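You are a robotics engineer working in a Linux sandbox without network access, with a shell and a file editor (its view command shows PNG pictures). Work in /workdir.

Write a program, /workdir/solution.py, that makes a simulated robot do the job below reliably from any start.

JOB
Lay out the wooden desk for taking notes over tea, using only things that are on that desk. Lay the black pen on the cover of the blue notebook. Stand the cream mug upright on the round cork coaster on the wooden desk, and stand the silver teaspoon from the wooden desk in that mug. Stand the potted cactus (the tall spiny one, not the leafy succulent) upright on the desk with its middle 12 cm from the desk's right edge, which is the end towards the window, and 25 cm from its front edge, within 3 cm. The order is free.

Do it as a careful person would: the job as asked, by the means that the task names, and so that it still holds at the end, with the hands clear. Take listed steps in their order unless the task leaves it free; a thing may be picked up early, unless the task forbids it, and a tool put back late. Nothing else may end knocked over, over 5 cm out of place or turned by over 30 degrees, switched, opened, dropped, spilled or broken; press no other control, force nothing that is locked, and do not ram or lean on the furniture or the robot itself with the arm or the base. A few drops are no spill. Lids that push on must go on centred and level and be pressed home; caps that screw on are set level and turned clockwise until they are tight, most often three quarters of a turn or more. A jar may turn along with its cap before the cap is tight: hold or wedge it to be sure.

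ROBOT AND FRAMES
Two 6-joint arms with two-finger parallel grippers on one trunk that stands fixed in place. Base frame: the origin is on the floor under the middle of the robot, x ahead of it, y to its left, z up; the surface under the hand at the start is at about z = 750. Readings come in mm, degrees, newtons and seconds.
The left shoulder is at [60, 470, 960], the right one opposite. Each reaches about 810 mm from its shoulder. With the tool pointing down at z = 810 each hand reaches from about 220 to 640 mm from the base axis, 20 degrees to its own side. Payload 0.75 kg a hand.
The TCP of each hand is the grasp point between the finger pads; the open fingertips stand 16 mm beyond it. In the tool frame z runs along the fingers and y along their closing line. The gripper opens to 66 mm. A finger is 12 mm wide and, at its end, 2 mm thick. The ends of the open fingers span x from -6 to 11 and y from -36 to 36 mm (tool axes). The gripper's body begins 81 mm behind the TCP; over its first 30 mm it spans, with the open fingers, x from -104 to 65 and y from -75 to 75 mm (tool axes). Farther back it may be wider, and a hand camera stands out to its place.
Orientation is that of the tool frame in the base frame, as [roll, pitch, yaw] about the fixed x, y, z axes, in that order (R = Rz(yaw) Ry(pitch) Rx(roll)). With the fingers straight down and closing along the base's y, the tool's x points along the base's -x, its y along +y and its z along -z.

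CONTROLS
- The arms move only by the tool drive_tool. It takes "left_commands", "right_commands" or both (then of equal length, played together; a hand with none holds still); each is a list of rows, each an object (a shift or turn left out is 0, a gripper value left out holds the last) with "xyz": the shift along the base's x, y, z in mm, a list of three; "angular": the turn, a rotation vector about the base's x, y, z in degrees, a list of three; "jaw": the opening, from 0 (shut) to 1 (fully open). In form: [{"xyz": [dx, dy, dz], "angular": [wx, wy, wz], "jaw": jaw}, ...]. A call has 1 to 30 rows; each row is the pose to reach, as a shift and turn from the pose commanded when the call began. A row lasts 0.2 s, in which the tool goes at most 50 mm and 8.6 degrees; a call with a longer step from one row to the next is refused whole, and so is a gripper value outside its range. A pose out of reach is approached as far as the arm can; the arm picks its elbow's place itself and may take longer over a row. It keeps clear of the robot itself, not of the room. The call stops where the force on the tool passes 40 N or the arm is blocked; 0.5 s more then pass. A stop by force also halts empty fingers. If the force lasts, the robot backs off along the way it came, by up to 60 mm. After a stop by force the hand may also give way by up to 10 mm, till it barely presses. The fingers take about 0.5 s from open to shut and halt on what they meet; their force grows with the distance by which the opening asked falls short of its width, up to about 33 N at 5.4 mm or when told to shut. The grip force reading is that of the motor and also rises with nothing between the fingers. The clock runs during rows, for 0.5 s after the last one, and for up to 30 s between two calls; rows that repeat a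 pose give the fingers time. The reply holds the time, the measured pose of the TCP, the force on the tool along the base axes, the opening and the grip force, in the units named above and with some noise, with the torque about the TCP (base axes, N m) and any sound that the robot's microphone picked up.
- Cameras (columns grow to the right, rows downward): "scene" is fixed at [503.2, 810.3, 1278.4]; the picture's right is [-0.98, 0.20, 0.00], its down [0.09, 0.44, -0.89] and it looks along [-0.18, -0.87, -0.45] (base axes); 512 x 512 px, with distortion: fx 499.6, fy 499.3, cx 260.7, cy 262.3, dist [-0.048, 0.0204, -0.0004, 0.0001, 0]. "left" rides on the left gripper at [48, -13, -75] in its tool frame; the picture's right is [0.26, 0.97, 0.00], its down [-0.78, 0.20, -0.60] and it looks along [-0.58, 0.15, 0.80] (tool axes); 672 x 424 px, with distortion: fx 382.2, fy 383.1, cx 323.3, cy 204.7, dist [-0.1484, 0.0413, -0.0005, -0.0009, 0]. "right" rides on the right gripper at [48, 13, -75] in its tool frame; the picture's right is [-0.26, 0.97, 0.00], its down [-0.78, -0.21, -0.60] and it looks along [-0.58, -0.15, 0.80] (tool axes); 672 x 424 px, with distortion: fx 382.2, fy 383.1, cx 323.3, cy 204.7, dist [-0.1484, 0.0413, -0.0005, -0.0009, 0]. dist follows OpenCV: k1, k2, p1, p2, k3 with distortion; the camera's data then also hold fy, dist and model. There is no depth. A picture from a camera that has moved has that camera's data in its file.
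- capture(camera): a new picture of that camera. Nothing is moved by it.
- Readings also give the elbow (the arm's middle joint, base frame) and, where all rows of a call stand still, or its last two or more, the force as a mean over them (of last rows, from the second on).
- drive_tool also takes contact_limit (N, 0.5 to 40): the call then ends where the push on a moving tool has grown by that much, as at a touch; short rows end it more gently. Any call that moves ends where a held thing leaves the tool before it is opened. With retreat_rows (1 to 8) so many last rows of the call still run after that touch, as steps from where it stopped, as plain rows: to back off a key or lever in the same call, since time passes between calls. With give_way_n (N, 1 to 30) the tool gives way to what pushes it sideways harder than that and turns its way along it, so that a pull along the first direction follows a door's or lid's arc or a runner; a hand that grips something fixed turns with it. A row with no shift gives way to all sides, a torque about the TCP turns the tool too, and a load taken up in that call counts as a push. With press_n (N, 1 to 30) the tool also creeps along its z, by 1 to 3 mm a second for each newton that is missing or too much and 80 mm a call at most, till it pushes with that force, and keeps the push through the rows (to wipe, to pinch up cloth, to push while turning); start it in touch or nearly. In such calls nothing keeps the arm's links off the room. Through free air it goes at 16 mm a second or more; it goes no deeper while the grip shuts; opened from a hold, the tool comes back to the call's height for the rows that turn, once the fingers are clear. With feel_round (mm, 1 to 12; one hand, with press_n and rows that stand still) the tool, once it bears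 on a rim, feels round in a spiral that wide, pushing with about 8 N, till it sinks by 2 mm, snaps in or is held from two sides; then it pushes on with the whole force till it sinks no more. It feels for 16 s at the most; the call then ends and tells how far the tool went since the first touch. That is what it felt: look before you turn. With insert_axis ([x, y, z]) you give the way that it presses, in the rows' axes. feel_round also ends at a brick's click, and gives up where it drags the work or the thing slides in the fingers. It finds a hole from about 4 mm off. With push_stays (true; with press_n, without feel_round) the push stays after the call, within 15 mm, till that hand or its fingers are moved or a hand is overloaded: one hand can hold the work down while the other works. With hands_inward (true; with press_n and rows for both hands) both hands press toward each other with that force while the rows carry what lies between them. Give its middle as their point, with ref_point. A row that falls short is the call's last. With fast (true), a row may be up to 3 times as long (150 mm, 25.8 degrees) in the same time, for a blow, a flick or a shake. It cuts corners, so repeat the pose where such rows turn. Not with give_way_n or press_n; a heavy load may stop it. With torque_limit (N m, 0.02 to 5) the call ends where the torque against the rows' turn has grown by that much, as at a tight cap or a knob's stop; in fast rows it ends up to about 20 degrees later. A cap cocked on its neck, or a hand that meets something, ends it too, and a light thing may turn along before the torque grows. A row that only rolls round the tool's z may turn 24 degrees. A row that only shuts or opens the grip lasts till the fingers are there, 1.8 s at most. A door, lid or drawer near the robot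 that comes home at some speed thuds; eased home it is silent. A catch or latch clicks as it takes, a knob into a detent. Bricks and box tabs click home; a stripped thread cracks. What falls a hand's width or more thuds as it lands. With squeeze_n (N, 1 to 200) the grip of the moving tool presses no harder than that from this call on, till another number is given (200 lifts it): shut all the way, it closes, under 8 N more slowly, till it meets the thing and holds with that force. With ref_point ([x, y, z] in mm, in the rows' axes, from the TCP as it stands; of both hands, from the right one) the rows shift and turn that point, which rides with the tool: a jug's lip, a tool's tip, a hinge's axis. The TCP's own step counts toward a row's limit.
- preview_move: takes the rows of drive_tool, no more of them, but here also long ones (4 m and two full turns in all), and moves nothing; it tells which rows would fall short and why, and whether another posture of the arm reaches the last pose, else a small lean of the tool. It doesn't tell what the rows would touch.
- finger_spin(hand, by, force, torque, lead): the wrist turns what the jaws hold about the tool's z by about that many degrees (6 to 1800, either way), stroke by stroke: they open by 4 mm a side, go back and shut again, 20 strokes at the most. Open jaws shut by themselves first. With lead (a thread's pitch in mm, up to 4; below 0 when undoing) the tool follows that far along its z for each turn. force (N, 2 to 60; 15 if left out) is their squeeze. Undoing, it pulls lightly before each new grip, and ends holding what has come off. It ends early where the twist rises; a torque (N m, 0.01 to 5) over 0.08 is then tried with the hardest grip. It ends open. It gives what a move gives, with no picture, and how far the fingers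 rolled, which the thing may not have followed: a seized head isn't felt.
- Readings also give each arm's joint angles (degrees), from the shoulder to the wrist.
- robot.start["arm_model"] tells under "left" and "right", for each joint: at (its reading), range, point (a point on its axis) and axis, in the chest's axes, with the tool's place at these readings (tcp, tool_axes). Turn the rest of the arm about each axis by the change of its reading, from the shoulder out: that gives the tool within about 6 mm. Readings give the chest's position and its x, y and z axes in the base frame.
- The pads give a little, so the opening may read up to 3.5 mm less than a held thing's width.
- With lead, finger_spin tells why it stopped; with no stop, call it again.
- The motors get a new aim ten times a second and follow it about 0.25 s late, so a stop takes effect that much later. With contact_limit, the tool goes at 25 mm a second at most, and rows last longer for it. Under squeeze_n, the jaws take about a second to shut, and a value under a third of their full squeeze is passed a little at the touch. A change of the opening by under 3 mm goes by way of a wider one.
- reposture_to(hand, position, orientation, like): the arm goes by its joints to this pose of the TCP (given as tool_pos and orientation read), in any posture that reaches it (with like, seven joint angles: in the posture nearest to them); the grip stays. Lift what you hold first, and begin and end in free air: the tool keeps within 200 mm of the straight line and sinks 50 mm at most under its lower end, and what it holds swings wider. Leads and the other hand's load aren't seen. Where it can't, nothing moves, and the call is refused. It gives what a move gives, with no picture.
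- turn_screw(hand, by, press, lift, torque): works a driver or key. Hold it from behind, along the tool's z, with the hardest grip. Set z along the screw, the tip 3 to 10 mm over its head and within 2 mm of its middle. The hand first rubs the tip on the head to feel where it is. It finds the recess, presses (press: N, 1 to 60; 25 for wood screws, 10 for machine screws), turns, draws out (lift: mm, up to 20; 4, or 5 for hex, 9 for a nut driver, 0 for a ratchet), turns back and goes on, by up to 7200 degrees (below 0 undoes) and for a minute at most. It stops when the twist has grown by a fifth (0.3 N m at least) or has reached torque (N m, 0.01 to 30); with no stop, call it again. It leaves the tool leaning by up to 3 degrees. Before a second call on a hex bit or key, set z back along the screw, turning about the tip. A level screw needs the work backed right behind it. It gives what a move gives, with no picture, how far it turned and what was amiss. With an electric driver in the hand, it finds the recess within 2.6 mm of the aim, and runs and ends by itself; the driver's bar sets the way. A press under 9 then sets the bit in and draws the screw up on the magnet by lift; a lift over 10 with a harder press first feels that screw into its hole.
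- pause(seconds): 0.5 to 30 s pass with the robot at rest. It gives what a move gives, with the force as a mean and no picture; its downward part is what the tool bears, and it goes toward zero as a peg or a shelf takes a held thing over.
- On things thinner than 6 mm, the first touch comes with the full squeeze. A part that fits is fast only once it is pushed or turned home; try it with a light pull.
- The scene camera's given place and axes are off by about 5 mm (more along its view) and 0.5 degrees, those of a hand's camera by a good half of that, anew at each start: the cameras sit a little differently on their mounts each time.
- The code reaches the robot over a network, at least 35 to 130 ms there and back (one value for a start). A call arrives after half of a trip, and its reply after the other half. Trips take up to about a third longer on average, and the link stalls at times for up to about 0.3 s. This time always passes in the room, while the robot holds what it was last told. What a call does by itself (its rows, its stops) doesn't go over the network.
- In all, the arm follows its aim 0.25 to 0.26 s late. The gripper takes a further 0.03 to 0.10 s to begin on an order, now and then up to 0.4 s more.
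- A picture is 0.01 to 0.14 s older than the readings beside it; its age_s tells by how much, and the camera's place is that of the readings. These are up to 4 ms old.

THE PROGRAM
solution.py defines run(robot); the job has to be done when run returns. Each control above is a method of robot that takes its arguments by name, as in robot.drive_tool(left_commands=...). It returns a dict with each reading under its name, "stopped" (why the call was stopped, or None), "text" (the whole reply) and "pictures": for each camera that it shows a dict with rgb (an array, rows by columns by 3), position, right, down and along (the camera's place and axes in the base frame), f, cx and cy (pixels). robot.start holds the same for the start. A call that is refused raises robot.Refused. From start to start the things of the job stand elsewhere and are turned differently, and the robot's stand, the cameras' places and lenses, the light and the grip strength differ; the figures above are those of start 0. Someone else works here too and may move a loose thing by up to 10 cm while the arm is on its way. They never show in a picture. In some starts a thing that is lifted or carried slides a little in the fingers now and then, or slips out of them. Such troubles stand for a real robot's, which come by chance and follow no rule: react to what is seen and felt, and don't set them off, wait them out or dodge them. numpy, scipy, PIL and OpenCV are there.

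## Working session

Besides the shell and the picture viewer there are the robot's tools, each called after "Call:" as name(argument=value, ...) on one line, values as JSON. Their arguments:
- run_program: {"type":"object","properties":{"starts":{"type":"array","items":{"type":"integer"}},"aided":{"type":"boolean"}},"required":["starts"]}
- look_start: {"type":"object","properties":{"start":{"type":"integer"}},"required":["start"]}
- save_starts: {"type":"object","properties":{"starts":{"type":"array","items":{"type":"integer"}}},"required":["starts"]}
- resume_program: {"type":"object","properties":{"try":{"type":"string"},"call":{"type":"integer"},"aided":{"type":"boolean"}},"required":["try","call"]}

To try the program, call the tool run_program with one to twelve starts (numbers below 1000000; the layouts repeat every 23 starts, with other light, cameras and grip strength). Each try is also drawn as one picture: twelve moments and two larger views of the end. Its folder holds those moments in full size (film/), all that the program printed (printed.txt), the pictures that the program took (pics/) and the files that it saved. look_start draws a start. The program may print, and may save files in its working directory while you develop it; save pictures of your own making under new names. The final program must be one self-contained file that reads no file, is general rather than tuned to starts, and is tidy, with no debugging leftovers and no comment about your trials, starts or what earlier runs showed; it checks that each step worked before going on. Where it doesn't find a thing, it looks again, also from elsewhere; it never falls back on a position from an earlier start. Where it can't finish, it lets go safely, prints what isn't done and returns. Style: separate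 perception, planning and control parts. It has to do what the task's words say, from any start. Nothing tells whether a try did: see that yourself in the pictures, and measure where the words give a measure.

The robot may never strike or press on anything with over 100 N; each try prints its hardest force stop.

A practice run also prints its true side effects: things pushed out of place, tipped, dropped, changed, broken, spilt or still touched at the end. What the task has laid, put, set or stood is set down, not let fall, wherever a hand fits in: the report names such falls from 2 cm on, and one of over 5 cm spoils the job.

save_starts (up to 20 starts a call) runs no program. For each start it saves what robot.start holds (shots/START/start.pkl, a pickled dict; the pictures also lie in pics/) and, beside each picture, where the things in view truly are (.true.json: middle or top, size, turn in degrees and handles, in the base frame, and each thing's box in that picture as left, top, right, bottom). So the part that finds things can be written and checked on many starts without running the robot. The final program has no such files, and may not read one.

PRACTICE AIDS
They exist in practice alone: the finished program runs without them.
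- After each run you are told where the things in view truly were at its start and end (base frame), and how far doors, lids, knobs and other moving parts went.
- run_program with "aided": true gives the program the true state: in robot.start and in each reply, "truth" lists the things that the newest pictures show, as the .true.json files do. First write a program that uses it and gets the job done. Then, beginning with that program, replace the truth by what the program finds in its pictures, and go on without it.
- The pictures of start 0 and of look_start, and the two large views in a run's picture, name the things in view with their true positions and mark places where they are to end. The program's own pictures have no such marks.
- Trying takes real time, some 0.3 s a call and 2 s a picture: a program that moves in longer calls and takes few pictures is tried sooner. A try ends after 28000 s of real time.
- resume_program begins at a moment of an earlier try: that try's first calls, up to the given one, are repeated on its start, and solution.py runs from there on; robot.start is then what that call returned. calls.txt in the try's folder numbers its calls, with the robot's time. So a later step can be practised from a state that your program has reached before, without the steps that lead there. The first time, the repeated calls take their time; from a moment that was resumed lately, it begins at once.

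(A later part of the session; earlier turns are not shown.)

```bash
        stops = np.stack([np.interp(np.cumsum(paces) / paces.sum() * clock[-1], clock, joint) for joint in path.T], -1)
        commands, turning_point, running = [self.commanded[hand]], now, np.zeros(6)
        for stop in stops:
            moved = np.abs(stop - turning_point) > rad([0.06, 0.06, 0.08, 0.25, 0.2, 0.4])
            running = np.where(moved, np.sign(stop - turning_point), running)
            turning_point = np.where(moved, stop, turning_point)
            command = np.where(running == 0, commands[0], stop - np.where(running > 0, *self.lag[hand]))
            before, after = NOMINAL_ARM[hand].pose(np.array([commands[-1], command]))
            pieces = int(max(norm((after - before)[:3, 3]) / 47, norm(turn_between(before, after)) / rad(8.2))) + 1
            commands.extend(np.linspace(commands[-1], command, pieces + 1)[1:])
        return np.array(commands[1:] + commands[-1:]), running

    def follow(self, paths, speed=200.0, gaps=None, in_free_air=True):
        """Moves one arm or both along joint paths, and learns from how far each joint stays behind."""
        plans = {hand: self._commands(hand, path, speed) for hand, path in paths.items()}
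        self._drive({hand: commands for hand, (commands, _) in plans.items()}, gaps)
        for hand, (_, running) in plans.items():
            lag = self.joints(hand) - self.commanded[hand]
            note("  moved", hand, "miss", (NOMINAL_ARM[hand].pose(self.joints(hand)) - NOMINAL_ARM[hand].pose(paths[hand][-1]))[:3, 3], "run", running.astype(int), "lag", np.degrees(lag), "F", self.reply[hand + "_force"])
            if in_free_air:
                lag = np.clip(lag, self.USUAL_LAG - rad(1.5), self.USUAL_LAG + rad(2))
                self.lag[hand] = np.where([running > 0, running < 0], lag, self.lag[hand])

    def set_gap(self, hand, gap, rows=3, squeeze=200):
        self._drive({hand: np.tile(self.commanded[hand], (rows, 1))}, {hand: gap}, squeeze_n=squeeze)
        return self.gap(hand)

    def relax(self, hand):
        """Aims the joints at where they are, so that the arm neither presses nor creeps."""
        self._drive({hand: np.linspace(self.commanded[hand], self.joints(hand) - self.lag[hand].mean(0), 3)[1:]})

    def regain_command(self, hand):
        """After a stop the commanded pose is not known exactly; this sets it anew. The hand must be in free air."""
        if hand not in self.unsure:
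            return
        joints = self.joints(hand) - self.USUAL_LAG.mean(0)
        pose = NOMINAL_ARM[hand].pose(joints)
        angles = Rotation.from_matrix(pose[:3, :3]).as_euler("xyz", degrees=True)
        try:
            self.reply = self.robot.reposture_to(hand=hand, position=pose[:3, 3].tolist(), orientation=angles.tolist(),
                                                 like=list(self.reply[hand + "_joint angles"]))
        except self.robot.Refused:
            return
        self.commanded[hand], self.lag[hand] = joints, self.USUAL_LAG.copy()
        self.unsure.discard(hand)


E
cat > src/p7_job.py <<'E'
# ======================================================================================================
# The job
# ======================================================================================================

SURVEY = [((420, -430, 1020), (20, 15, -130)), ((350, -440, 1140), (85, -25, -20)), ((400, -320, 1100), (-5, 10, -100)),
          ((360, -300, 1040), (20, 20, 0)), ((420, -150, 1100), (35, 15, 100)), ((280, -190, 1110), (-10, -30, 0)),
          ((310, -160, 1070), (0, -10, -30))]
REST = ((330, -440, 1080), (20, 0, 0))
ORDER = ("pen", "mug", "spoon", "cactus")
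WORDS = {"pen": "the pen is not on the notebook", "mug": "the mug is not on the coaster",
         "spoon": "the teaspoon is not in the mug", "cactus": "the cactus is not in its place"}


def posture(hand, station):
    """Joint vector for a station that is given for the right hand as place and (heading, tilt, roll) in degrees."""
    mirror = 1 if hand == "right" else -1
    place, angles = np.multiply(station[0], (1, mirror, 1)), rad(station[1]) * (mirror, 1, mirror)
    return NOMINAL_ARM[hand].solve(frame(tool_axes(*angles), place))


def key_points(thing):
    """A few points that a picture of the thing should show."""
    points = transform(thing.pose, body_points(thing.name))
    chosen = [points[np.argmax(norm(points - points.mean(0)))]]
    while len(chosen) < 9:
        chosen.append(points[np.argmax(norm(points[:, None] - np.array(chosen)).min(1))])
    return np.array(chosen)


class Job:
    """Ties perception, planning and control together."""

    def __init__(self, robot):
        self.robot, self.arms, self.scene = robot, Arms(robot), Scene()
        self.calibration = Calibration(robot.start)
        self.loads = dict.fromkeys(HANDS)
        self.samples = {hand: self.view_of(hand, robot.start["pictures"][hand], alone=True) for hand in HANDS}

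    # ---- the arms in the room

    def model(self, hand):
        return self.calibration.arm(hand)

    def tool(self, hand):
        return self.model(hand).pose(self.arms.joints(hand))

    def spheres(self, hand, joints=None):
        joints = self.arms.joints(hand) if joints is None else joints
        return arm_spheres(self.model(hand), joints, self.arms.gap(hand)).reshape(-1, 4)

    def space(self, hand, other_joints=None, scene=None):
        others = self.spheres(other_hand(hand), other_joints)
        return Space(hand, self.model(hand), scene or self.scene, others, self.loads[hand])

    def go(self, hand, joints):
        """Takes a hand to a posture by a free way; tells whether there was one."""
        path = self.space(hand).route(self.arms.joints(hand), joints, self.arms.gap(hand))
        if path is not None:
            self.arms.follow({hand: path})
        return path is not None

    def rest(self, hand):
        if travel(self.arms.joints(hand), posture(hand, REST)) > 0.15:
            self.go(hand, posture(hand, REST))

    def slide(self, hand, pose, speed=60.0, gap=None, in_free_air=True):
        """Moves the tool straight to a pose."""
        path = self.space(hand).straight(self.arms.joints(hand), pose)
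        if path is None:
            raise Trouble("the arm cannot go straight there")
        self.arms.follow({hand: path}, speed, None if gap is None else {hand: gap}, in_free_air)

    def settle(self, hand, pose, tolerance=1.2):
        """Corrects the tool's place till the readings show it at a pose."""
        for _ in range(4):
            if norm((self.tool(hand) - pose)[:3, 3]) < tolerance:
                return
            self.slide(hand, pose)

    # ---- looking

    def view_of(self, camera, picture, alone=False):
        """A calibrated view with the robot's own parts masked."""
        view = View(camera, picture)
        if camera in HANDS:
            view.joints = NOMINAL_ARM[camera].solve(view.stated @ inverse(self.calibration.stated_mount[camera]))
        view.pose = self.calibration.camera_pose(view)
        for hand in HANDS:
            if hand == camera:
                tool = view.pose @ inverse(self.calibration.mount(hand))
                for side in (-1, 1):
                    view.hide(transform(tool, finger_corners(self.arms.gap(hand), side)), 8 if self.calibration.views else 18)
            elif not alone:
                view.hide_spheres(self.spheres(hand))
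        return view

    def photograph(self, camera):
        for hand, load in self.loads.items():
            if load:
                self.scene.things[load.name] = Thing(load.name, self.tool(hand) @ load.pose)
        return self.view_of(camera, self.robot.capture(camera=camera)["pictures"][camera])

    def viewpoints(self, hand, points, distance=240, elevation=rad(58), near=None, space=None, **wishes):
        near = self.arms.joints(hand) if near is None else near
        return (space or self.space(hand)).viewpoints(self.samples[hand], self.calibration.mount(hand), points, near,
                                                      distance, elevation, **wishes)

    def look(self, hands, points, **wishes):
        """Takes a picture of some points with the first of the hands that can show them; else None."""
        for hand in hands:
            if not self.loads[hand] and any(self.go(hand, joints) for joints in self.viewpoints(hand, points, **wishes)[:6]):
                return self.photograph(hand)
        return None

    def nearest_hands(self, place):
        return sorted(HANDS, key=lambda hand: norm(self.tool(hand)[:3, 3] - place) + norm(SHOULDER[hand] - place))

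    def survey(self):
        """Looks over the desk from high up, calibrates, and finds the desk and all that is on it."""
        views = [self.view_of(hand, self.robot.start["pictures"][hand]) for hand in HANDS]
        for station in SURVEY:
            self.arms.follow({hand: joint_line(self.arms.joints(hand), posture(hand, station)) for hand in HANDS})
            views += [self.photograph(camera) for camera in HANDS + ("scene",) * (station == SURVEY[1])]
        self.arms.follow({hand: joint_line(self.arms.joints(hand), posture(hand, REST)) for hand in HANDS})
        self.calibration.learn(views)
        scene, sights = self.scene, [Sight(view) for view in views if view.camera in HANDS]
        scene.desk = find_desk(self.calibration.grains, sights)
        if scene.desk is None:
            raise Trouble("the wooden desk was not found")
        scene.monitor, eyes = find_monitor(sights), []
        while scene.monitor is None and len(eyes) < 5:
            back = transform(scene.desk.pose, [(560, y, z) for y in (220, 400, 580) for z in (140, 240)])
            view = self.look(self.nearest_hands(back.mean(0)), back, distance=380, elevation=rad(25), seen_from=eyes[:-1],
                             height=DESK_Z + 220)
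            if view is None:
                break
            eyes.append(view.eye)
            sights.append(Sight(view))
            scene.monitor = find_monitor(sights)
        scene.take_stock(sights)
        self.calibration.polish(list(scene.things.values()))
        for name in list(scene.things):
            scene.relocate(name, sights, 20)
        scene.map_clutter(sights)
        self.find_edges(sights)

    def find_edges(self, sights):
        """Measures the desk's edges, with low looks under the trunk where that hides one."""
        scene, eyes = self.scene, []
        for _ in range(4):
            scene.desk = find_desk(self.calibration.grains, sights)
            if all(scene.desk.edges_seen):
                return
            across, along = combinations((-80, -50, -20), (20, 90, 160))
            local = (along + 150, across) if scene.desk.edges_seen[0] else (across, along)
            points = transform(scene.desk.pose, np.c_[local[0], local[1], 0 * along])
            view = self.look(("right", "left"), points, distance=300, elevation=rad(15), seen_from=eyes, height=DESK_Z + 30)
            if view is None:
                return
            eyes.append(view.eye)
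            self.calibration.extend(view, list(scene.things.values()))
            sights.append(Sight(view))

    def locate(self, name, hands=None, near=None):
        """Looks at a thing from close by, then from elsewhere, then all over the desk; tells whether it was found."""
        scene, sights = self.scene, []
        for distance in (230, 330, 420) if name in scene.things else ():
            thing = scene.things[name]
            view = self.look(hands or self.nearest_hands(thing.place), key_points(thing), distance=distance, near=near,
                             elevation=rad(50 if name in ("mug", "cactus") else 62), ignore=(name, "notebook", "coaster"),
                             seen_from=[sight.view.eye for sight in sights])
            if view:
                self.calibration.extend(view, list(scene.things.values()))
                sights.append(Sight(view))
                if scene.relocate(name, sights):
                    self.check_bystanders(sights, name)
                    return True
        return self.search(name, sights)

    def search(self, name, sights):
        """Forgets where a thing was, and sweeps the desk for it."""
        self.scene.things.pop(name, None)
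        for u, v in ((150, 150), (420, 150), (150, 450), (400, 400), (200, 680), (580, 100)):
            points = self.scene.desk.point(u, v) + ring(110, 0, 8)
            hands = sorted(HANDS, key=lambda hand: norm(SHOULDER[hand] - points.mean(0)))
            self.rest(hands[1])
            view = self.look(hands, points, distance=380, elevation=rad(65), ignore=tuple(SHAPES))
            if view:
                sights.append(Sight(view))
        self.scene.take_stock(sights)
        return name in self.scene.things

    def check_bystanders(self, sights, *but):
        """Follows up things that the pictures show to have been moved; tells whether there were any."""
        held = [load.name for load in self.loads.values() if load]
        gone = self.scene.gone_from_place([name for name in self.scene.things if name not in held + list(but)], sights)
        return any([self.scene.relocate(name, sights) for name in gone])

    # ---- moving a thing

    def plan(self, name, places, hands=HANDS, scene=None):
        """The best pick by one of the hands, with the other one at rest; or None."""
        picks = [plan_pick(self.space(hand, posture(other_hand(hand), REST), scene), name, places, self.arms.joints(hand))
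                 for hand in hands]
        note("plan", name, [p and (p.hand, round(p.cost, 2)) for p in picks])
        return min(filter(None, picks), key=lambda pick: pick.cost, default=None)

    def approach(self, name, places, pick):
        """Brings the open hand over the thing till a picture from there shows it where the grasp expects it."""
        hand = pick.hand
        self.rest(other_hand(hand))
        if not self.locate(name, [hand], pick.hover):
            raise Trouble(f"the {name} was not found")
        pick = self.plan(name, places, [hand])
        if pick is None or not self.go(hand, pick.hover):
            raise Trouble(f"there is no way to the {name}")
        expected, view = self.scene.things[name], self.photograph(hand)
        self.calibration.extend(view, list(self.scene.things.values()))
        sights = [Sight(view)]
        if not self.scene.relocate(name, sights) or self.check_bystanders(sights, name):
            raise Trouble(f"things are not as they were round the {name}")
        change = self.scene.things[name].pose @ inverse(expected.pose)
        shift = self.scene.things[name].place - expected.place
        if norm(shift) > 15 or name != "cactus" and abs(np.sin(yaw_of(change))) > 0.3:
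            raise Trouble(f"the {name} has been moved")
        if name in ("mug", "cactus"):
            return shifted(pick.grasp, shift)
        about = frame(origin=expected.place)
        return shifted(about @ frame(turn(2, np.arctan(np.tan(yaw_of(change))))) @ inverse(about) @ pick.grasp, shift)

    def grasp(self, hand, name, grasp):
        """Closes in on the thing, grips it and lifts it."""
        handling, thing = HANDLING[name], self.scene.things[name]
        ready = backed_off(grasp, 14 if handling.press else 42)
        self.slide(hand, ready, gap=handling.open_gap)
        self.settle(hand, ready)
        self.slide(hand, shifted(grasp, -handling.press * UP), 35, in_free_air=not handling.press)
        miss = (self.tool(hand) - grasp)[:3, 3]
        note("grasp miss", miss, miss @ grasp[:3, :3])
        if norm(miss) > 8:
            raise Trouble(f"the fingers met something on the way to the {name}")
        if not handling.press:
            self.arms.relax(hand)
        gap = self.arms.set_gap(hand, 0, 5)
        tool = self.tool(hand)
        off_centre = transform(inverse(tool), [grasp[:3, 3]])[0, 1]
        self.loads[hand] = Load(name, frame(origin=(0, -off_centre, 0)) @ inverse(tool) @ thing.pose)
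        note("gripped", name, gap, (tool - grasp)[:3, 3])
        self.check_grip(hand)
        self.slide(hand, shifted(tool, handling.lift * UP), 50)
        self.check_grip(hand)

    def check_grip(self, hand):
        name = self.loads[hand].name
        expected = HANDLING[name].held_gap
        note("gap", self.arms.gap(hand))
        if not max(expected - 14, 0.6) < self.arms.gap(hand) < expected + 9:
            raise Trouble(f"the fingers do not hold the {name}")

    def carry(self, hand, places):
        """Takes the load to just above the best of the places."""
        space, load, joints = self.space(hand), self.loads[hand], self.arms.joints(hand)
        for _, put in itertools.islice(plan_puts(space, load.name, load.pose[None], joints[None], np.zeros(1), places), 30):
            path = carry_path(space, joints, put)
            if path is not None:
                self.arms.follow({hand: path}, 130)
                self.check_grip(hand)
                return put
        raise Trouble(f"there is no way to carry the {load.name}")

    def target_shift(self, hand, target):
        """Looks at the target with the free hand, and tells how far it is from where it was taken to be."""
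        before = self.scene.things[target].place
        if not self.locate(target, [other_hand(hand)]):
            raise Trouble(f"the {target} was not found")
        return self.scene.things[target].place - before

    def set_down(self, hand, put):
        """Lowers the load till it is borne, lets go and draws the hand back."""
        name = self.loads[hand].name
        handling, into_mug = HANDLING[name], put.goal[2, 0] < -0.5
        if into_mug:
            self.settle(hand, put.above, 3)
        ready = shifted(put.release, 10 * UP)
        self.slide(hand, ready)
        self.settle(hand, ready, 2)
        self.slide(hand, shifted(put.release, -2 * UP), 25, in_free_air=False)
        note("put miss", (self.tool(hand) - put.release)[:3, 3])
        self.check_grip(hand)
        self.arms.relax(hand)
        self.arms.set_gap(hand, handling.release_gap)
        self.loads[hand], self.scene.things[name] = None, Thing(name, put.goal)
        self.slide(hand, put.away, 50)
        self.arms.set_gap(hand, FULL_GAP, 1)

    def move(self, name, pick, resting_places=None):
        """Brings a thing to its final place, or else to one of some places on the desk."""
        hand, target = pick.hand, None if resting_places else TARGET[name]

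        def places():
            return resting_places or final_places(name, self.scene)

        self.grasp(hand, name, self.approach(name, places(), pick))
        for _ in range(3):
            put = self.carry(hand, places())
            shift = self.target_shift(hand, target) if target else np.zeros(3)
            if norm(shift) < 8:
                self.set_down(hand, Put(*[shifted(pose, shift) for pose in put[:4]], put.cost))
                return
            self.rest(other_hand(hand))
        raise Trouble(f"the {target} does not stay in its place")

    def recover(self):
        """Sets down what the hands hold, opens them and lifts them clear."""
        for hand in HANDS:
            load = self.loads[hand]
            if load:
                pose = self.tool(hand) @ load.pose
                self.scene.things[load.name] = Thing(load.name, upright(*pose[:2, 3], yaw_of(pose)))
                self.loads[hand] = None
                self.arms.set_gap(hand, HANDLING[load.name].release_gap)
            if self.tool(hand)[2, 3] < ALOFT_Z:
                self.slide(hand, backed_off(self.tool(hand), 50))
            self.arms.regain_command(hand)
            self.arms.set_gap(hand, FULL_GAP, 1)

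    def work(self):
        self.survey()
        for name in ORDER:
            for _ in range(3):
                if is_done(name, self.scene):
                    break
                pick = self.plan(name, final_places(name, self.scene))
                if pick is None:
                    break
                try:
                    self.move(name, pick)
                except Trouble as trouble:
                    print(f"{name}: {trouble}")
                    self.recover()
                self.locate(name)
        for hand in HANDS:
            self.rest(hand)
        print([name for name in ORDER if not is_done(name, self.scene)])


def run(robot):
    Job(robot).work()
E
cat > dev/devtail.py <<'E'


# ---- development only
import pickle as _pk, time as _tm, traceback as _tb, builtins as _bi
np.set_printoptions(suppress=True, linewidth=250, precision=2, legacy='1.25')
_LOG, _NOTES, _ECHO = [], [], [False]
def note(*a):
    _NOTES.append('[%d] ' % len(_LOG) + ' '.join(str(x) for x in a))
    if _ECHO[0]: _bi.print(_NOTES[-1])
def print(*a):
    note('PRINT', *a); _bi.print(*a)
class _Rec:
    def __init__(s, r): s.r, s.start, s.Refused = r, r.start, r.Refused
    def __getattr__(s, n):
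        def f(**k):
            try: o = getattr(s.r, n)(**k)
            except s.Refused as e:
                _LOG.append((n, k, str(e))); note('REFUSED', n, e); raise
            _LOG.append((n, k, dict(o))); return o
        return f
_run = run
def run(robot):
    t = _tm.process_time()
    try: _run(_Rec(robot))
    except Exception: print(_tb.format_exc()[-700:])
    _bi.print('cpu %.0f calls %d' % (_tm.process_time() - t, len(_LOG)))
    open('notes.txt', 'w').write('\n'.join(_NOTES)); _pk.dump((dict(robot.start), _LOG), open('rec.pkl', 'wb'))
E
cat > dev/build.sh <<'E'
#!/bin/bash
cd /workdir; cat src/p*.py dev/devtail.py > dev/sol.py; cp dev/sol.py solution.py
E
dev/build.sh; df -h /workdir | tail -1
cat > dev/t10.py <<'E'
# offline planning test on true layouts
from t8 import *
import json,glob
def truescene(st):
    tr={}
    for f in glob.glob(f'shots/{st}/pics/*.true.json')+glob.glob(f'shots/{st+23}/pics/*.true.json'):
        for t in json.load(open(f))['things']:
            if not(t['name']=='coaster' and 'top' in t): tr[t['name']]=t
    sc=Scene(); D=tpose(tr,'desk window end'); sc.desk=Desk(D,[1,1])
    sc.monitor=Thing('monitor',D@upright(500,232,np.arctan2(-.49,.87),0),[block('blue',(-4,0,65),(32,524,380))])
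    for n in TN: sc.things[n]=Thing(n,tpose(tr,TN[n]))
    return sc
def space(h,sc): return Space(h,NOMINAL_ARM[h],sc,arm_spheres(NOMINAL_ARM[other_hand(h)],posture(other_hand(h),REST)))
if __name__=='__main__':
  for st in range(23):
    try: sc=truescene(st)
    except KeyError as e: print(st,'missing',e); continue
    o=[]; t=time.time()
    for n in ORDER:
        P=[plan_pick(space(h,sc),n,final_places(n,sc),posture(h,REST)) for h in HANDS]
        p=min(filter(None,P),key=lambda p:p.cost,default=None)
        o.append('%s %s'%(n,'NONE             ' if p is None else '%s %.1f t%2.0f/%2.0f n%d'%(p.hand[0],p.cost,np.degrees(np.arccos(-p.grasp[2,2])),np.degrees(np.arccos(min(1,-p.put.release[2,2]))),sum(x is not None for x in P))))
        sc.things[n]=Thing(n,p.put.goal if p else final_places(n,sc).poses[0])
    print('%2d'%st,' | '.join(o),'%.1fs'%(time.time()-t))
E
python3 dev/t10.py
```

```text
/dev/vda        252G  2.2G   80G   3% /
 0 pen l 1.7 t 0/ 0 n2 | mug l 1.9 t30/30 n1 | spoon r 2.8 t30/40 n1 | cactus r 2.2 t50/50 n1 0.6s
 1 pen l 1.4 t 0/ 0 n1 | mug l 1.3 t10/10 n2 | spoon r 8.2 t38/42 n1 | cactus r 2.9 t43/43 n1 0.5s
 2 pen l 1.5 t 0/ 0 n2 | mug r 1.8 t20/20 n2 | spoon r 3.1 t20/50 n2 | cactus r 2.3 t43/43 n1 0.7s
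 3 pen l 1.9 t 0/ 0 n1 | mug l 2.8 t40/40 n1 | spoon r 3.1 t20/50 n1 | cactus r 2.2 t43/42 n1 0.6s
 4 pen l 2.9 t 0/ 0 n1 | mug l 3.8 t40/40 n2 | spoon r 3.0 t30/40 n1 | cactus r 1.8 t43/43 n1 0.8s
 5 pen NONE              | mug l 3.6 t40/40 n1 | spoon r 3.7 t 0/70 n1 | cactus r 1.7 t43/43 n1 0.6s
 6 pen l 1.6 t 0/ 0 n1 | mug l 2.3 t30/30 n1 | spoon l 5.2 t10/60 n2 | cactus r 2.0 t43/43 n1 0.7s
 7 pen l 2.9 t 0/ 0 n2 | mug r 1.6 t10/10 n1 | spoon NONE              | cactus r 1.7 t43/42 n1 0.6s
 8 pen l 1.2 t 0/ 0 n1 | mug l 2.7 t30/30 n1 | spoon l 3.4 t10/60 n2 | cactus r 2.5 t50/50 n1 0.7s
 9 pen r 2.6 t12/12 n2 | mug r 1.8 t20/20 n1 | spoon r 3.7 t 0/70 n1 | cactus NONE              0.6s
10 pen r 2.1 t20/20 n2 | mug r 2.0 t20/20 n1 | spoon r 3.2 t20/50 n1 | cactus r 2.4 t43/42 n1 0.6s
11 pen l 1.6 t 0/ 0 n1 | mug l 4.9 t40/40 n1 | spoon l 3.1 t30/40 n2 | cactus r 2.0 t43/43 n1 0.5s
12 pen l 3.0 t16/16 n2 | mug r 1.9 t20/20 n1 | spoon r 3.1 t20/50 n1 | cactus r 3.2 t43/43 n1 0.6s
13 pen l 1.7 t 0/ 0 n1 | mug r 2.5 t30/30 n1 | spoon l 3.5 t10/60 n2 | cactus r 2.2 t43/42 n1 0.7s
14 pen l 2.3 t10/10 n2 | mug r 2.7 t30/30 n1 | spoon r 2.8 t30/40 n1 | cactus r 2.2 t43/42 n1 0.6s
15 pen l 2.3 t10/10 n1 | mug l 2.9 t40/40 n1 | spoon r 4.0 t10/80 n2 | cactus r 3.2 t50/50 n1 0.6s
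16 pen l 2.8 t30/30 n2 | mug r 2.7 t30/30 n2 | spoon r 3.6 t 0/70 n1 | cactus r 1.7 t43/43 n1 0.6s
17 pen l 2.1 t 0/ 0 n1 | mug l 2.8 t30/30 n2 | spoon r 3.1 t20/50 n1 | cactus r 1.8 t43/43 n1 0.6s
18 pen l 1.3 t 0/ 0 n1 | mug l 3.9 t40/40 n1 | spoon r 3.6 t 0/70 n1 | cactus r 1.8 t43/43 n1 0.5s
19 pen l 2.6 t 0/ 0 n1 | mug l 1.8 t20/20 n2 | spoon NONE              | cactus r 2.2 t43/43 n1 0.5s
20 pen l 2.2 t 0/ 0 n2 | mug r 1.7 t20/20 n1 | spoon r 5.3 t10/80 n2 | cactus r 1.9 t43/43 n1 0.6s
21 pen l 2.0 t10/10 n1 | mug l 2.8 t40/40 n1 | spoon r 3.5 t10/60 n1 | cactus r 2.1 t43/42 n1 0.5s
22 pen l 3.7 t40/40 n2 | mug l 2.0 t30/30 n1 | spoon r 3.5 t30/40 n1 | cactus r 2.0 t43/43 n1 0.5s
```

Call:
run_program(starts=[0,2], aided=true)

```text
start 0: the program ran to its end; ended at 337 s after 181 calls; force stops 0; side effects: none; picture: runs/009_start0/film.png
truly, at the start (base frame, mm): potted cactus middle [656.0, -153.0, 811.0], turned 117.0 degrees; desk window end top [370.0, -130.0, 750.0], turned -90.0 degrees; pen middle [334.0, -8.0, 755.0], turned -121.0 degrees; notebook middle [352.0, 212.0, 756.0], turned 26.0 degrees; mug middle [554.0, 120.0, 797.0], turned -6.0 degrees; coaster top [480.0, -23.0, 756.0], turned 160.0 degrees; teaspoon middle [305.0, -199.0, 757.0], turned 152.0 degrees; coaster middle [480.0, -23.0, 753.0], turned 160.0 degrees
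truly, at the end (base frame, mm): potted cactus middle [472.0, -214.0, 811.0], turned -169.0 degrees; desk window end top [370.0, -130.0, 750.0], turned -90.0 degrees; pen middle [361.0, 199.0, 768.0], turned -66.0 degrees; notebook middle [352.0, 212.0, 756.0], turned 26.0 degrees; mug middle [499.0, -11.0, 803.0], turned 20.0 degrees; teaspoon middle [485.0, 2.0, 825.0], turned -108.0 degrees
truly, parts that move: main mouse button slides from 0 (shut) to 1 (open) mm: -0 at the start, -0 to -0 on the way, -0 at the end; menu mouse button slides from 0 (shut) to 1 (open) mm: -0 at the start, -0 to -0 on the way, -0 at the end; scroll wheel turns from 0 (shut) to 360 (open) degrees: -0 at the start, -0 to -0 on the way, -0 at the end; night mode button slides from 0 (shut) to 1 (open) mm: -0 at the start, -0 to -0 on the way, -0 at the end; monitor power button slides from 0 (shut) to 1 (open) mm: -0 at the start, -0 to -0 on the way, -0 at the end; monitor screen turns from 0 (shut) to 20 (open) degrees: -0.1 at the start, -0.1 to -0.1 on the way, -0.1 at the end; monitor neck turns from 0 (shut) to -30 (open) degrees: 0 at the start, 0 to 0 on the way, 0 at the end
pen: the pen has been moved
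pen: the pen has been moved
[]
cpu 64 calls 181

start 2: the program ran to its end; ended at 356 s after 176 calls; force stops 1, the hardest at 40 N; side effects: cactus tipped; picture: runs/009_start2/film.png
truly, at the start (base frame, mm): potted cactus middle [706.0, -323.0, 811.0], turned 41.0 degrees; desk window end top [320.0, -180.0, 750.0], turned -90.0 degrees; pen middle [310.0, -7.0, 755.0], turned -26.0 degrees; notebook middle [437.0, 169.0, 756.0], turned 178.0 degrees; mug middle [563.0, -71.0, 797.0], turned 38.0 degrees; coaster top [440.0, -120.0, 756.0], turned -90.0 degrees; teaspoon middle [255.0, -126.0, 757.0], turned -130.0 degrees; coaster middle [440.0, -120.0, 753.0], turned -90.0 degrees; mouse battery cover middle [618.0, 298.0, 778.0], turned -102.0 degrees
truly, at the end (base frame, mm): potted cactus middle [385.0, -273.0, 780.0], turned 66.0 degrees; desk window end top [320.0, -180.0, 750.0], turned -90.0 degrees; pen middle [435.0, 154.0, 769.0], turned -92.0 degrees; notebook middle [437.0, 169.0, 756.0], turned 178.0 degrees; mug middle [426.0, -99.0, 803.0], turned 111.0 degrees; coaster top [440.0, -119.0, 756.0], turned -90.0 degrees; coaster middle [440.0, -119.0, 753.0], turned -90.0 degrees; monitor screen middle [813.0, 69.0, 970.0], turned to -0.1 degrees (shut 0.0, open 20.0); mouse battery cover middle [618.0, 298.0, 778.0], turned -102.0 degrees
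truly, parts that move: main mouse button slides from 0 (shut) to 1 (open) mm: -0 at the start, -0 to -0 on the way, -0 at the end; scroll wheel turns from 0 (shut) to 360 (open) degrees: -0 at the start, -0 to -0 on the way, -0 at the end; right arrow key slides from 0 (shut) to 1 (open) mm: -0 at the start, -0 to -0 on the way, -0 at the end; menu mouse button slides from 0 (shut) to 1 (open) mm: -0 at the start, -0 to -0 on the way, -0 at the end; down arrow key slides from 0 (shut) to 1 (open) mm: -0 at the start, -0 to -0 on the way, -0 at the end; up arrow key slides from 0 (shut) to 1 (open) mm: -0 at the start, -0 to -0 on the way, -0 at the end; touchpad slides from 0 (shut) to 1 (open) mm: -0 at the start, -0 to -0 on the way, -0 at the end; space bar slides from 0 (shut) to 1 (open) mm: -0 at the start, -0 to -0 on the way, -0 at the end
pen: the fingers do not hold the pen
spoon: the arm stopped: stopped in row 8 (right hand): the held thing left the tool; the commanded pose is now the measured one
cactus: the arm stopped: stopped in row 5 (right hand): the force on the tool passed its limit at 40 N (the readings are from after the stop); the commanded pose is now the measured one
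robot))
         ~~~~^^^^^^^^^^^^^
  File "solution.py", line 1758, in run
    Job(robot).work()
    ~~~~~~~~~~~~~~~^^
  File "solution.py", line 1743, in work
    pick = self.plan(name, final_places(name, self.scene))
  File "solution.py", line 1613, in plan
    picks = [plan_pick(self.space(hand, posture(other_hand(hand), REST), scene), name, places, self.arms.joints(hand))
             ~~~~~~~~~^^^^^^^^^^^^^^^^^^^^^^^^^^^^^^^^^^^^^^^^^^^^^^^^^^^^^^^^^^^^^^^^^^^^^^^^^^^^^^^^^^^^^^^^^^^^^^^^
  File "solution.py", line 1279, in plan_pick
    thing, handling, model = space.scene.things[name], HANDLING[name], space.model
                             ~~~~~~~~~~~~~~~~~~^^^^^^
KeyError: 'cactus'

cpu 64 calls 176
```

View /workdir/runs/009_start0/film.png

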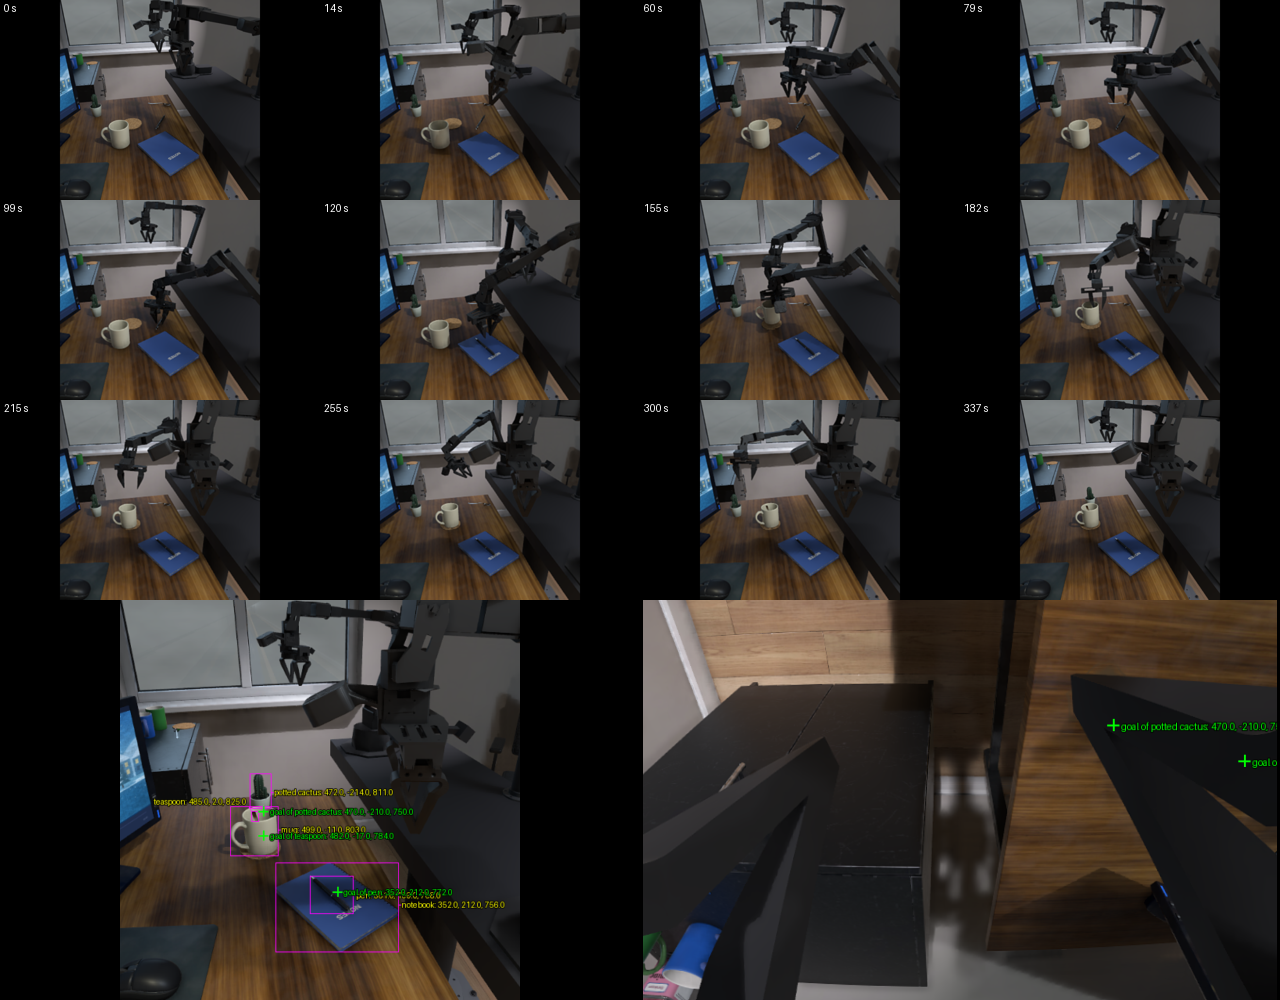

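```bash
cd /workdir; wc -l src/*.py; grep -v "  moved" runs/009_start0/notes.txt | cut -c1-190 | sed -n '14,80p'; echo; grep -v "  moved" runs/009_start2/notes.txt | grep '^\[' | cut -c1-150 | sed -n '17,90p'
```

```text
   19 src/p0_head.py
  133 src/p1_kin.py
  250 src/p2_view.py
  269 src/p3_things.py
  233 src/p4_room.py
  401 src/p5_plan.py
  105 src/p6_control.py
  348 src/p7_job.py
 1758 total
[23] desk [ 220.04 -333.52] -0.15829002910060955 (0.18548069961973082, 0.16388461326258155)
[23] plan pen [('left', 1.69), ('right', 7.95)]
[25] relocate pen [336.  -5. 750.] [(array([336. ,  -6.4, 750. ]), 0.69, 0.82, 1.0), (array([349.2,  17.2, 750. ]), 0.59, 0.77, 0.83), (array([330.6, -15.4, 750. ]), 0.52, 0.7, 1.0), (array(
[25] plan pen [('left', 0.91)]
[27] relocate pen [336.  -6. 750.] [(array([344. ,   6.4, 750. ]), 0.57, 0.87, 0.59), (array([329.2, -17.6, 750. ]), 0.47, 0.66, 0.79), (array([341.7,   2.9, 750. ]), 0.42, 0.84, 0.61), (arr
[27] PRINT pen: the pen has been moved
[32] relocate pen [344.   6. 750.] [(array([335.7,  -6.4, 750. ]), 0.71, 0.85, 1.0), (array([331.3, -13.6, 750. ]), 0.55, 0.74, 1.0), (array([344.9,   9.7, 750. ]), 0.54, 0.7, 1.0), (array([
[32] plan pen [('left', 0.89), ('right', 8.01)]
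[34] relocate pen [336.  -6. 750.] [(array([335.8,  -6.1, 750. ]), 0.69, 0.83, 1.0), (array([332.8, -10.7, 750. ]), 0.58, 0.77, 1.0), (array([347.9,  15.4, 750. ]), 0.5, 0.67, 1.0), (array([
[34] plan pen [('left', 0.86)]
[36] relocate pen [336.  -6. 750.] [(array([344.2,   7.3, 750. ]), 0.6, 0.88, 0.6), (array([326.3, -22.5, 750. ]), 0.47, 0.65, 0.83), (array([342.4,   4.4, 750. ]), 0.43, 0.87, 0.61), (array
[36] PRINT pen: the pen has been moved
[41] relocate pen [344.   7. 750.] [(array([336.4,  -5.8, 750. ]), 0.69, 0.83, 1.0), (array([343.1,   7.3, 750. ]), 0.55, 0.72, 1.0), (array([330. , -15.3, 750. ]), 0.54, 0.72, 1.0), (array(
[41] plan pen [('left', 0.9), ('right', 7.98)]
[43] relocate pen [336.  -6. 750.] [(array([336.2,  -6.1, 750. ]), 0.69, 0.83, 1.0), (array([344. ,   7.1, 750. ]), 0.57, 0.74, 1.0), (array([330.6, -15.6, 750. ]), 0.55, 0.73, 1.0), (array(
[43] plan pen [('left', 0.93)]
[45] relocate pen [336.  -6. 750.] [(array([342.3,   3.9, 750. ]), 0.6, 0.87, 0.61), (array([322.9, -28.7, 750. ]), 0.44, 0.62, 0.87), (array([343.1,   3.9, 750. ]), 0.44, 0.88, 0.61), (arra
[50] grasp miss [ 0.74 -1.13  0.28] [-0.6   1.21 -0.28]
[51] gripped pen 10.8 [ 0.65 -1.23  0.29]
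[51] gap 10.8
[52] gap 10.5
[53] gap 10.5
[55] relocate notebook [354. 214. 750.] [(array([355.9, 214. , 750. ]), 0.44, 0.88, 0.83), (array([324.4, 198.6, 750. ]), 0.29, 0.45, 0.68), (array([343.2, 212.5, 750. ]), 0.25, 0.37, 0.74),
[57] put miss [-0.02 -0.31 -0.11]
[57] gap 10.5
[63] relocate pen [356. 214. 763.] [(array([362.3, 201.9, 763. ]), 0.54, 0.75, 1.0), (array([367. , 190.7, 763. ]), 0.44, 0.66, 1.0), (array([348.4, 232. , 763. ]), 0.37, 0.57, 1.0), (array(
[63] plan mug [('left', 1.72), None]
[66] relocate mug [536. 123. 750.] [(array([535.2, 123. , 750. ]), 0.42, 0.68, 1.0), (array([535.5, 123. , 750. ]), 0.34, 0.69, 1.0), (array([565.2, 120.5, 750. ]), 0.14, 0.22, 0.84), (array
[66] plan mug [('left', 1.36)]
[68] relocate mug [535. 123. 750.] [(array([534.7, 123.7, 750. ]), 0.3, 0.7, 0.52), (array([606.8,  82. , 750. ]), 0.06, 0.28, 0.36), (array([506.5,  93.8, 750. ]), 0.04, 0.1, 0.68), (array(
[73] grasp miss [-1.24  0.94 -0.93] [-1.16  1.33  0.4 ]
[75] gripped mug 8.4 [-0.73  0.85 -0.04]
[75] gap 8.4
[76] gap 7.8
[77] gap 7.4
[79] relocate coaster [480. -22. 750.] [(array([479.7, -22.9, 750. ]), 0.31, 0.61, 0.6), (array([479.7, -22.9, 750. ]), 0.2, 0.61, 0.6), (array([455. , -41.5, 750. ]), 0.02, 0.07, 0.69), (ar
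[81] put miss [ 0.37 -2.07  4.78]
[81] gap 7.1
[87] relocate mug [480. -23. 756.] [(array([477.7, -34.9, 756. ]), 0.38, 0.61, 0.84), (array([477.9, -34.8, 756. ]), 0.35, 0.61, 0.84), (array([477.6, -34.9, 756. ]), 0.31, 0.61, 0.85), (arr
[87] plan mug [('left', 1.13), ('right', 0.6)]
[90] relocate mug [478. -35. 756.] [(array([477.7, -35.1, 756. ]), 0.41, 0.65, 1.0), (array([477.5, -35.2, 756. ]), 0.32, 0.64, 1.0), (array([480. ,  -7.7, 756. ]), 0.14, 0.22, 1.0), (array(
[90] plan mug [('right', 0.56)]
[92] relocate mug [478. -35. 756.] [(array([477.7, -35. , 756. ]), 0.28, 0.58, 0.58), (array([482. ,  -1.2, 756. ]), 0.15, 0.25, 0.76), (array([483.3,  11.7, 756. ]), 0.11, 0.19, 0.83), (arr
[94] grasp miss [-0.81 -1.52  0.3 ] [ 1.37  0.73 -0.82]
[96] gripped mug 4.3 [-0.51 -1.12  0.01]
[96] gap 4.3
[97] gap 4.3
[98] gap 4.3
[100] relocate coaster [480. -23. 750.] [(array([485.4, -21.1, 750. ]), 0.26, 0.54, 0.57), (array([485.4, -21.1, 750. ]), 0.19, 0.54, 0.57), (array([478.4,   8. , 750. ]), 0.03, 0.09, 0.7), 
[106] put miss [2.16 0.48 0.53]
[106] gap 4.3
[112] relocate mug [485. -21. 756.] [(array([492.6, -10.6, 756. ]), 0.46, 0.69, 1.0), (array([492.6, -10.6, 756. ]), 0.35, 0.69, 1.0), (array([475.2, -31.5, 756. ]), 0.17, 0.27, 0.84), (arra
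[112] plan mug [('left', 1.58), ('right', 0.75)]
[115] relocate mug [493. -11. 756.] [(array([493.1, -10.8, 756. ]), 0.4, 0.62, 1.0), (array([493.1, -10.8, 756. ]), 0.31, 0.63, 1.0), (array([485.2,  16.7, 756. ]), 0.12, 0.2, 1.0), (array([
[115] plan mug [('right', 0.78)]
[117] relocate mug [493. -11. 756.] [(array([492.3, -12.1, 756. ]), 0.25, 0.57, 0.53), (array([494.1,  18.4, 756. ]), 0.17, 0.27, 0.73), (array([495.5,  38.6, 756. ]), 0.11, 0.19, 0.83), (ar
[120] grasp miss [-0.84 -1.65 -2.47] [2.35 0.92 1.78]
[122] gripped mug 5.3 [0.68 0.02 1.64]
[122] gap 5.3
[123] gap 5.0
[124] gap 5.0
[126] relocate coaster [485. -21. 750.] [(array([485.6, -20.5, 750. ]), 0.38, 0.71, 0.65), (array([485.6, -20.5, 750. ]), 0.35, 0.71, 0.65), (array([482.4,  -8.3, 750. ]), 0.08, 0.17, 0.69),
[129] put miss [-1.    0.58  1.56]
[129] gap 5.0
[135] relocate mug [486. -20. 756.] [(array([482.6, -16.2, 756. ]), 0.35, 0.56, 0.95), (array([482.6, -16.2, 756. ]), 0.29, 0.58, 0.95), (array([472.9,  12.3, 756. ]), 0.08, 0.14, 0.83), (ar
[135] plan spoon [None, ('right', 2.76)]
[138] relocate spoon [ 306. -199.  750.] [(array([ 305.6, -197.9,  750. ]), 0.54, 0.77, 1.0), (array([ 305.6, -198. ,  750. ]), 0.39, 0.77, 1.0), (array([ 314.7, -202.7,  750. ]), 0.26, 0.56

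[28] relocate pen [308.  -6. 750.] [(array([307.6,  -5.7, 750. ]), 0.75, 0.88, 1.0), (array([316. ,  -9.9, 750. ]), 0.59, 0.77, 1.0), (array([292.9,  
[28] plan pen [('left', 0.73)]
[30] relocate pen [308.  -6. 750.] [(array([298.4,  -1.1, 750. ]), 0.64, 0.88, 0.64), (array([293.7,   1.2, 750. ]), 0.57, 0.9, 0.59), (array([327.5, 
[36] grasp miss [0.29 2.37 0.89] [ 0.81  2.25 -0.89]
[37] gripped pen 10.2 [-0.49  1.18  0.87]
[37] gap 10.2
[38] gap 0.0
[38] PRINT pen: the fingers do not hold the pen
[44] relocate pen [297.   0. 750.] [(array([302.1,  -2.5, 750. ]), 0.71, 0.84, 1.0), (array([289.1,   5.9, 750. ]), 0.56, 0.72, 1.0), (array([318.8, -
[44] plan pen [('left', 0.7), ('right', 4.97)]
[46] relocate pen [302.  -3. 750.] [(array([302.4,  -3.4, 750. ]), 0.74, 0.88, 1.0), (array([308.5,  -7.6, 750. ]), 0.58, 0.78, 1.0), (array([289.6,  
[46] plan pen [('left', 0.68)]
[48] relocate pen [302.  -3. 750.] [(array([297.4,  -0.3, 750. ]), 0.63, 0.83, 0.72), (array([289.1,   5.6, 750. ]), 0.62, 0.9, 0.64), (array([321.6, 
[52] grasp miss [ 0.64 -2.03  0.8 ] [-1.65 -1.34 -0.8 ]
[53] gripped pen 8.5 [ 1.14 -3.13  1.08]
[53] gap 8.5
[54] gap 8.5
[55] gap 8.7
[57] relocate notebook [432. 170. 750.] [(array([432.1, 161.9, 750. ]), 0.65, 0.87, 0.91), (array([431.8, 169.8, 750. ]), 0.62, 0.88, 0.9), (array([43
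[60] put miss [ 0.45 -1.49 -0.43]
[60] gap 8.7
[66] relocate pen [432. 162. 763.] [(array([432.3, 154.5, 763. ]), 0.56, 0.76, 1.0), (array([432.9, 170.5, 763. ]), 0.45, 0.66, 1.0), (array([431.6, 1
[66] plan mug [('left', 4.41), ('right', 1.32)]
[69] relocate mug [547. -83. 750.] [(array([546.3, -82.7, 750. ]), 0.53, 0.75, 1.0), (array([546.3, -83.2, 750. ]), 0.38, 0.75, 1.0), (array([535.5, -
[69] plan mug [('right', 1.02)]
[71] relocate mug [546. -83. 750.] [(array([546.4, -83.8, 750. ]), 0.29, 0.61, 0.58), (array([545.5, -61.3, 750. ]), 0.18, 0.29, 0.72), (array([565.3,
[77] grasp miss [1.52 0.2  2.1 ] [-0.75 -1.53 -1.96]
[79] gripped mug 4.1 [1.83 0.08 2.2 ]
[79] gap 4.1
[80] gap 4.1
[81] gap 3.9
[83] relocate coaster [ 438. -120.  750.] [(array([ 436.5, -119.2,  750. ]), 0.32, 0.8, 0.49), (array([ 433.2, -123.5,  750. ]), 0.09, 0.28, 0.44), (a
[85] put miss [-0.08  0.04  1.66]
[85] gap 3.9
[91] relocate mug [ 436. -119.  756.] [(array([ 429.4, -116.5,  756. ]), 0.44, 0.64, 0.96), (array([ 429.7, -116.7,  756. ]), 0.32, 0.64, 0.96), (arra
[91] plan spoon [('left', 3.87), ('right', 2.8)]
[94] relocate spoon [ 253. -127.  750.] [(array([ 252.6, -126. ,  750. ]), 0.58, 0.74, 1.0), (array([ 252.9, -125.5,  750. ]), 0.37, 0.74, 1.0), (arra
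[94] plan spoon [('right', 2.46)]
[96] relocate spoon [ 253. -126.  750.] [(array([ 253. , -126.3,  750. ]), 0.22, 0.8, 0.33), (array([ 264.6, -117.1,  750. ]), 0.06, 0.26, 0.47), (arr
[102] grasp miss [2.88 2.21 0.23] [-3.25 -0.81 -1.43]
[103] gripped spoon 7.2 [1.37 3.3  0.12]
[103] gap 7.2
[104] gap 7.2
[105] time: 216.2
[105] PRINT spoon: the arm stopped: stopped in row 8 (right hand): the held thing left the tool; the commanded pose is now the measured one
[112] relocate spoon [ 308. -123.  750.] [(array([ 275.3, -119.1,  750. ]), 0.55, 0.73, 0.96), (array([ 278. , -116.2,  750. ]), 0.3, 0.62, 1.0), (arr
[112] plan spoon [('left', 5.72), ('right', 3.22)]
[114] relocate spoon [ 275. -119.  750.] [(array([ 276.8, -117.7,  750. ]), 0.55, 0.73, 1.0), (array([ 277. , -117.6,  750. ]), 0.36, 0.73, 1.0), (arr
[114] plan spoon [('right', 3.18)]
[116] relocate spoon [ 277. -118.  750.] [(array([ 274.5, -120.4,  750. ]), 0.28, 0.84, 0.41), (array([311. , -83.2, 750. ]), 0.08, 0.23, 0.72), (arra
[119] grasp miss [-1.68 -2.66 -0.  ] [ 3.08 -0.61  0.  ]
[120] gripped spoon 6.6 [-1.99  0.35 -0.41]
[120] gap 6.6
[121] gap 6.5
[122] gap 6.5
[124] relocate mug [ 429. -116.  756.] [(array([ 428.9, -116.1,  756. ]), 0.31, 0.44, 0.95), (array([ 428.9, -116.1,  756. ]), 0.22, 0.44, 0.94), (arr
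[128] put miss [-0.65  0.02 -3.15]
[128] gap 6.5
[134] standing spoon [ 451.35 -127.54  826.79] 0.715925789934601 1.0
[134] plan cactus [None, ('right', 2.16)]
[137] relocate cactus [ 704. -324.  750.] [(array([ 703.4, -323. ,  750. ]), 0.59, 0.9, 1.0), (array([ 703.4, -323. ,  750. ]), 0.45, 0.9, 1.0), (arra
[137] plan cactus [('right', 1.96)]
[139] relocate cactus [ 703. -323.  750.] [(array([ 702.6, -322.6,  750. ]), 0.54, 0.88, 0.6), (array([ 702.6, -322.6,  750. ]), 0.44, 0.88, 0.6), (ar
[141] grasp miss [1.94 0.19 0.59] [-1.7   0.84  0.75]
[143] gripped cactus 53.2 [ 2.19 -0.7   1.  ]
[143] gap 53.2
[144] gap 53.2
[145] gap 52.6
[151] time: 304.8
[151] PRINT cactus: the arm stopped: stopped in row 5 (right hand): the force on the tool passed its limit at 40 N (the readings are from after the st
[158] relocate cactus [ 426. -261.  750.] [(array([ 418.6, -267.6,  750. ]), 0.18, 0.35, 1.0), (array([ 379.1, -255.5,  750. ]), 0.02, 0.09, 0.88)]
[160] relocate cactus [ 426. -261.  750.] [(array([ 418.6, -267.6,  750. ]), 0.15, 0.29, 2.0), (array([ 343.8, -281.4,  750. ]), 0.05, 0.14, 1.82), (a
[162] relocate cactus [ 426. -261.  750.] [(array([ 418.8, -269.1,  750. ]), 0.14, 0.27, 3.0), (array([ 340.8, -284.2,  750. ]), 0.04, 0.12, 2.82), (a
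[176] search cactus [(array([ 389., -278.,  750.]), 0.07, 0.21, 3.98), (array([ 341., -285.,  750.]), 0.03, 0.1, 3.82), (array([ 382., -235.,  750.]),
```

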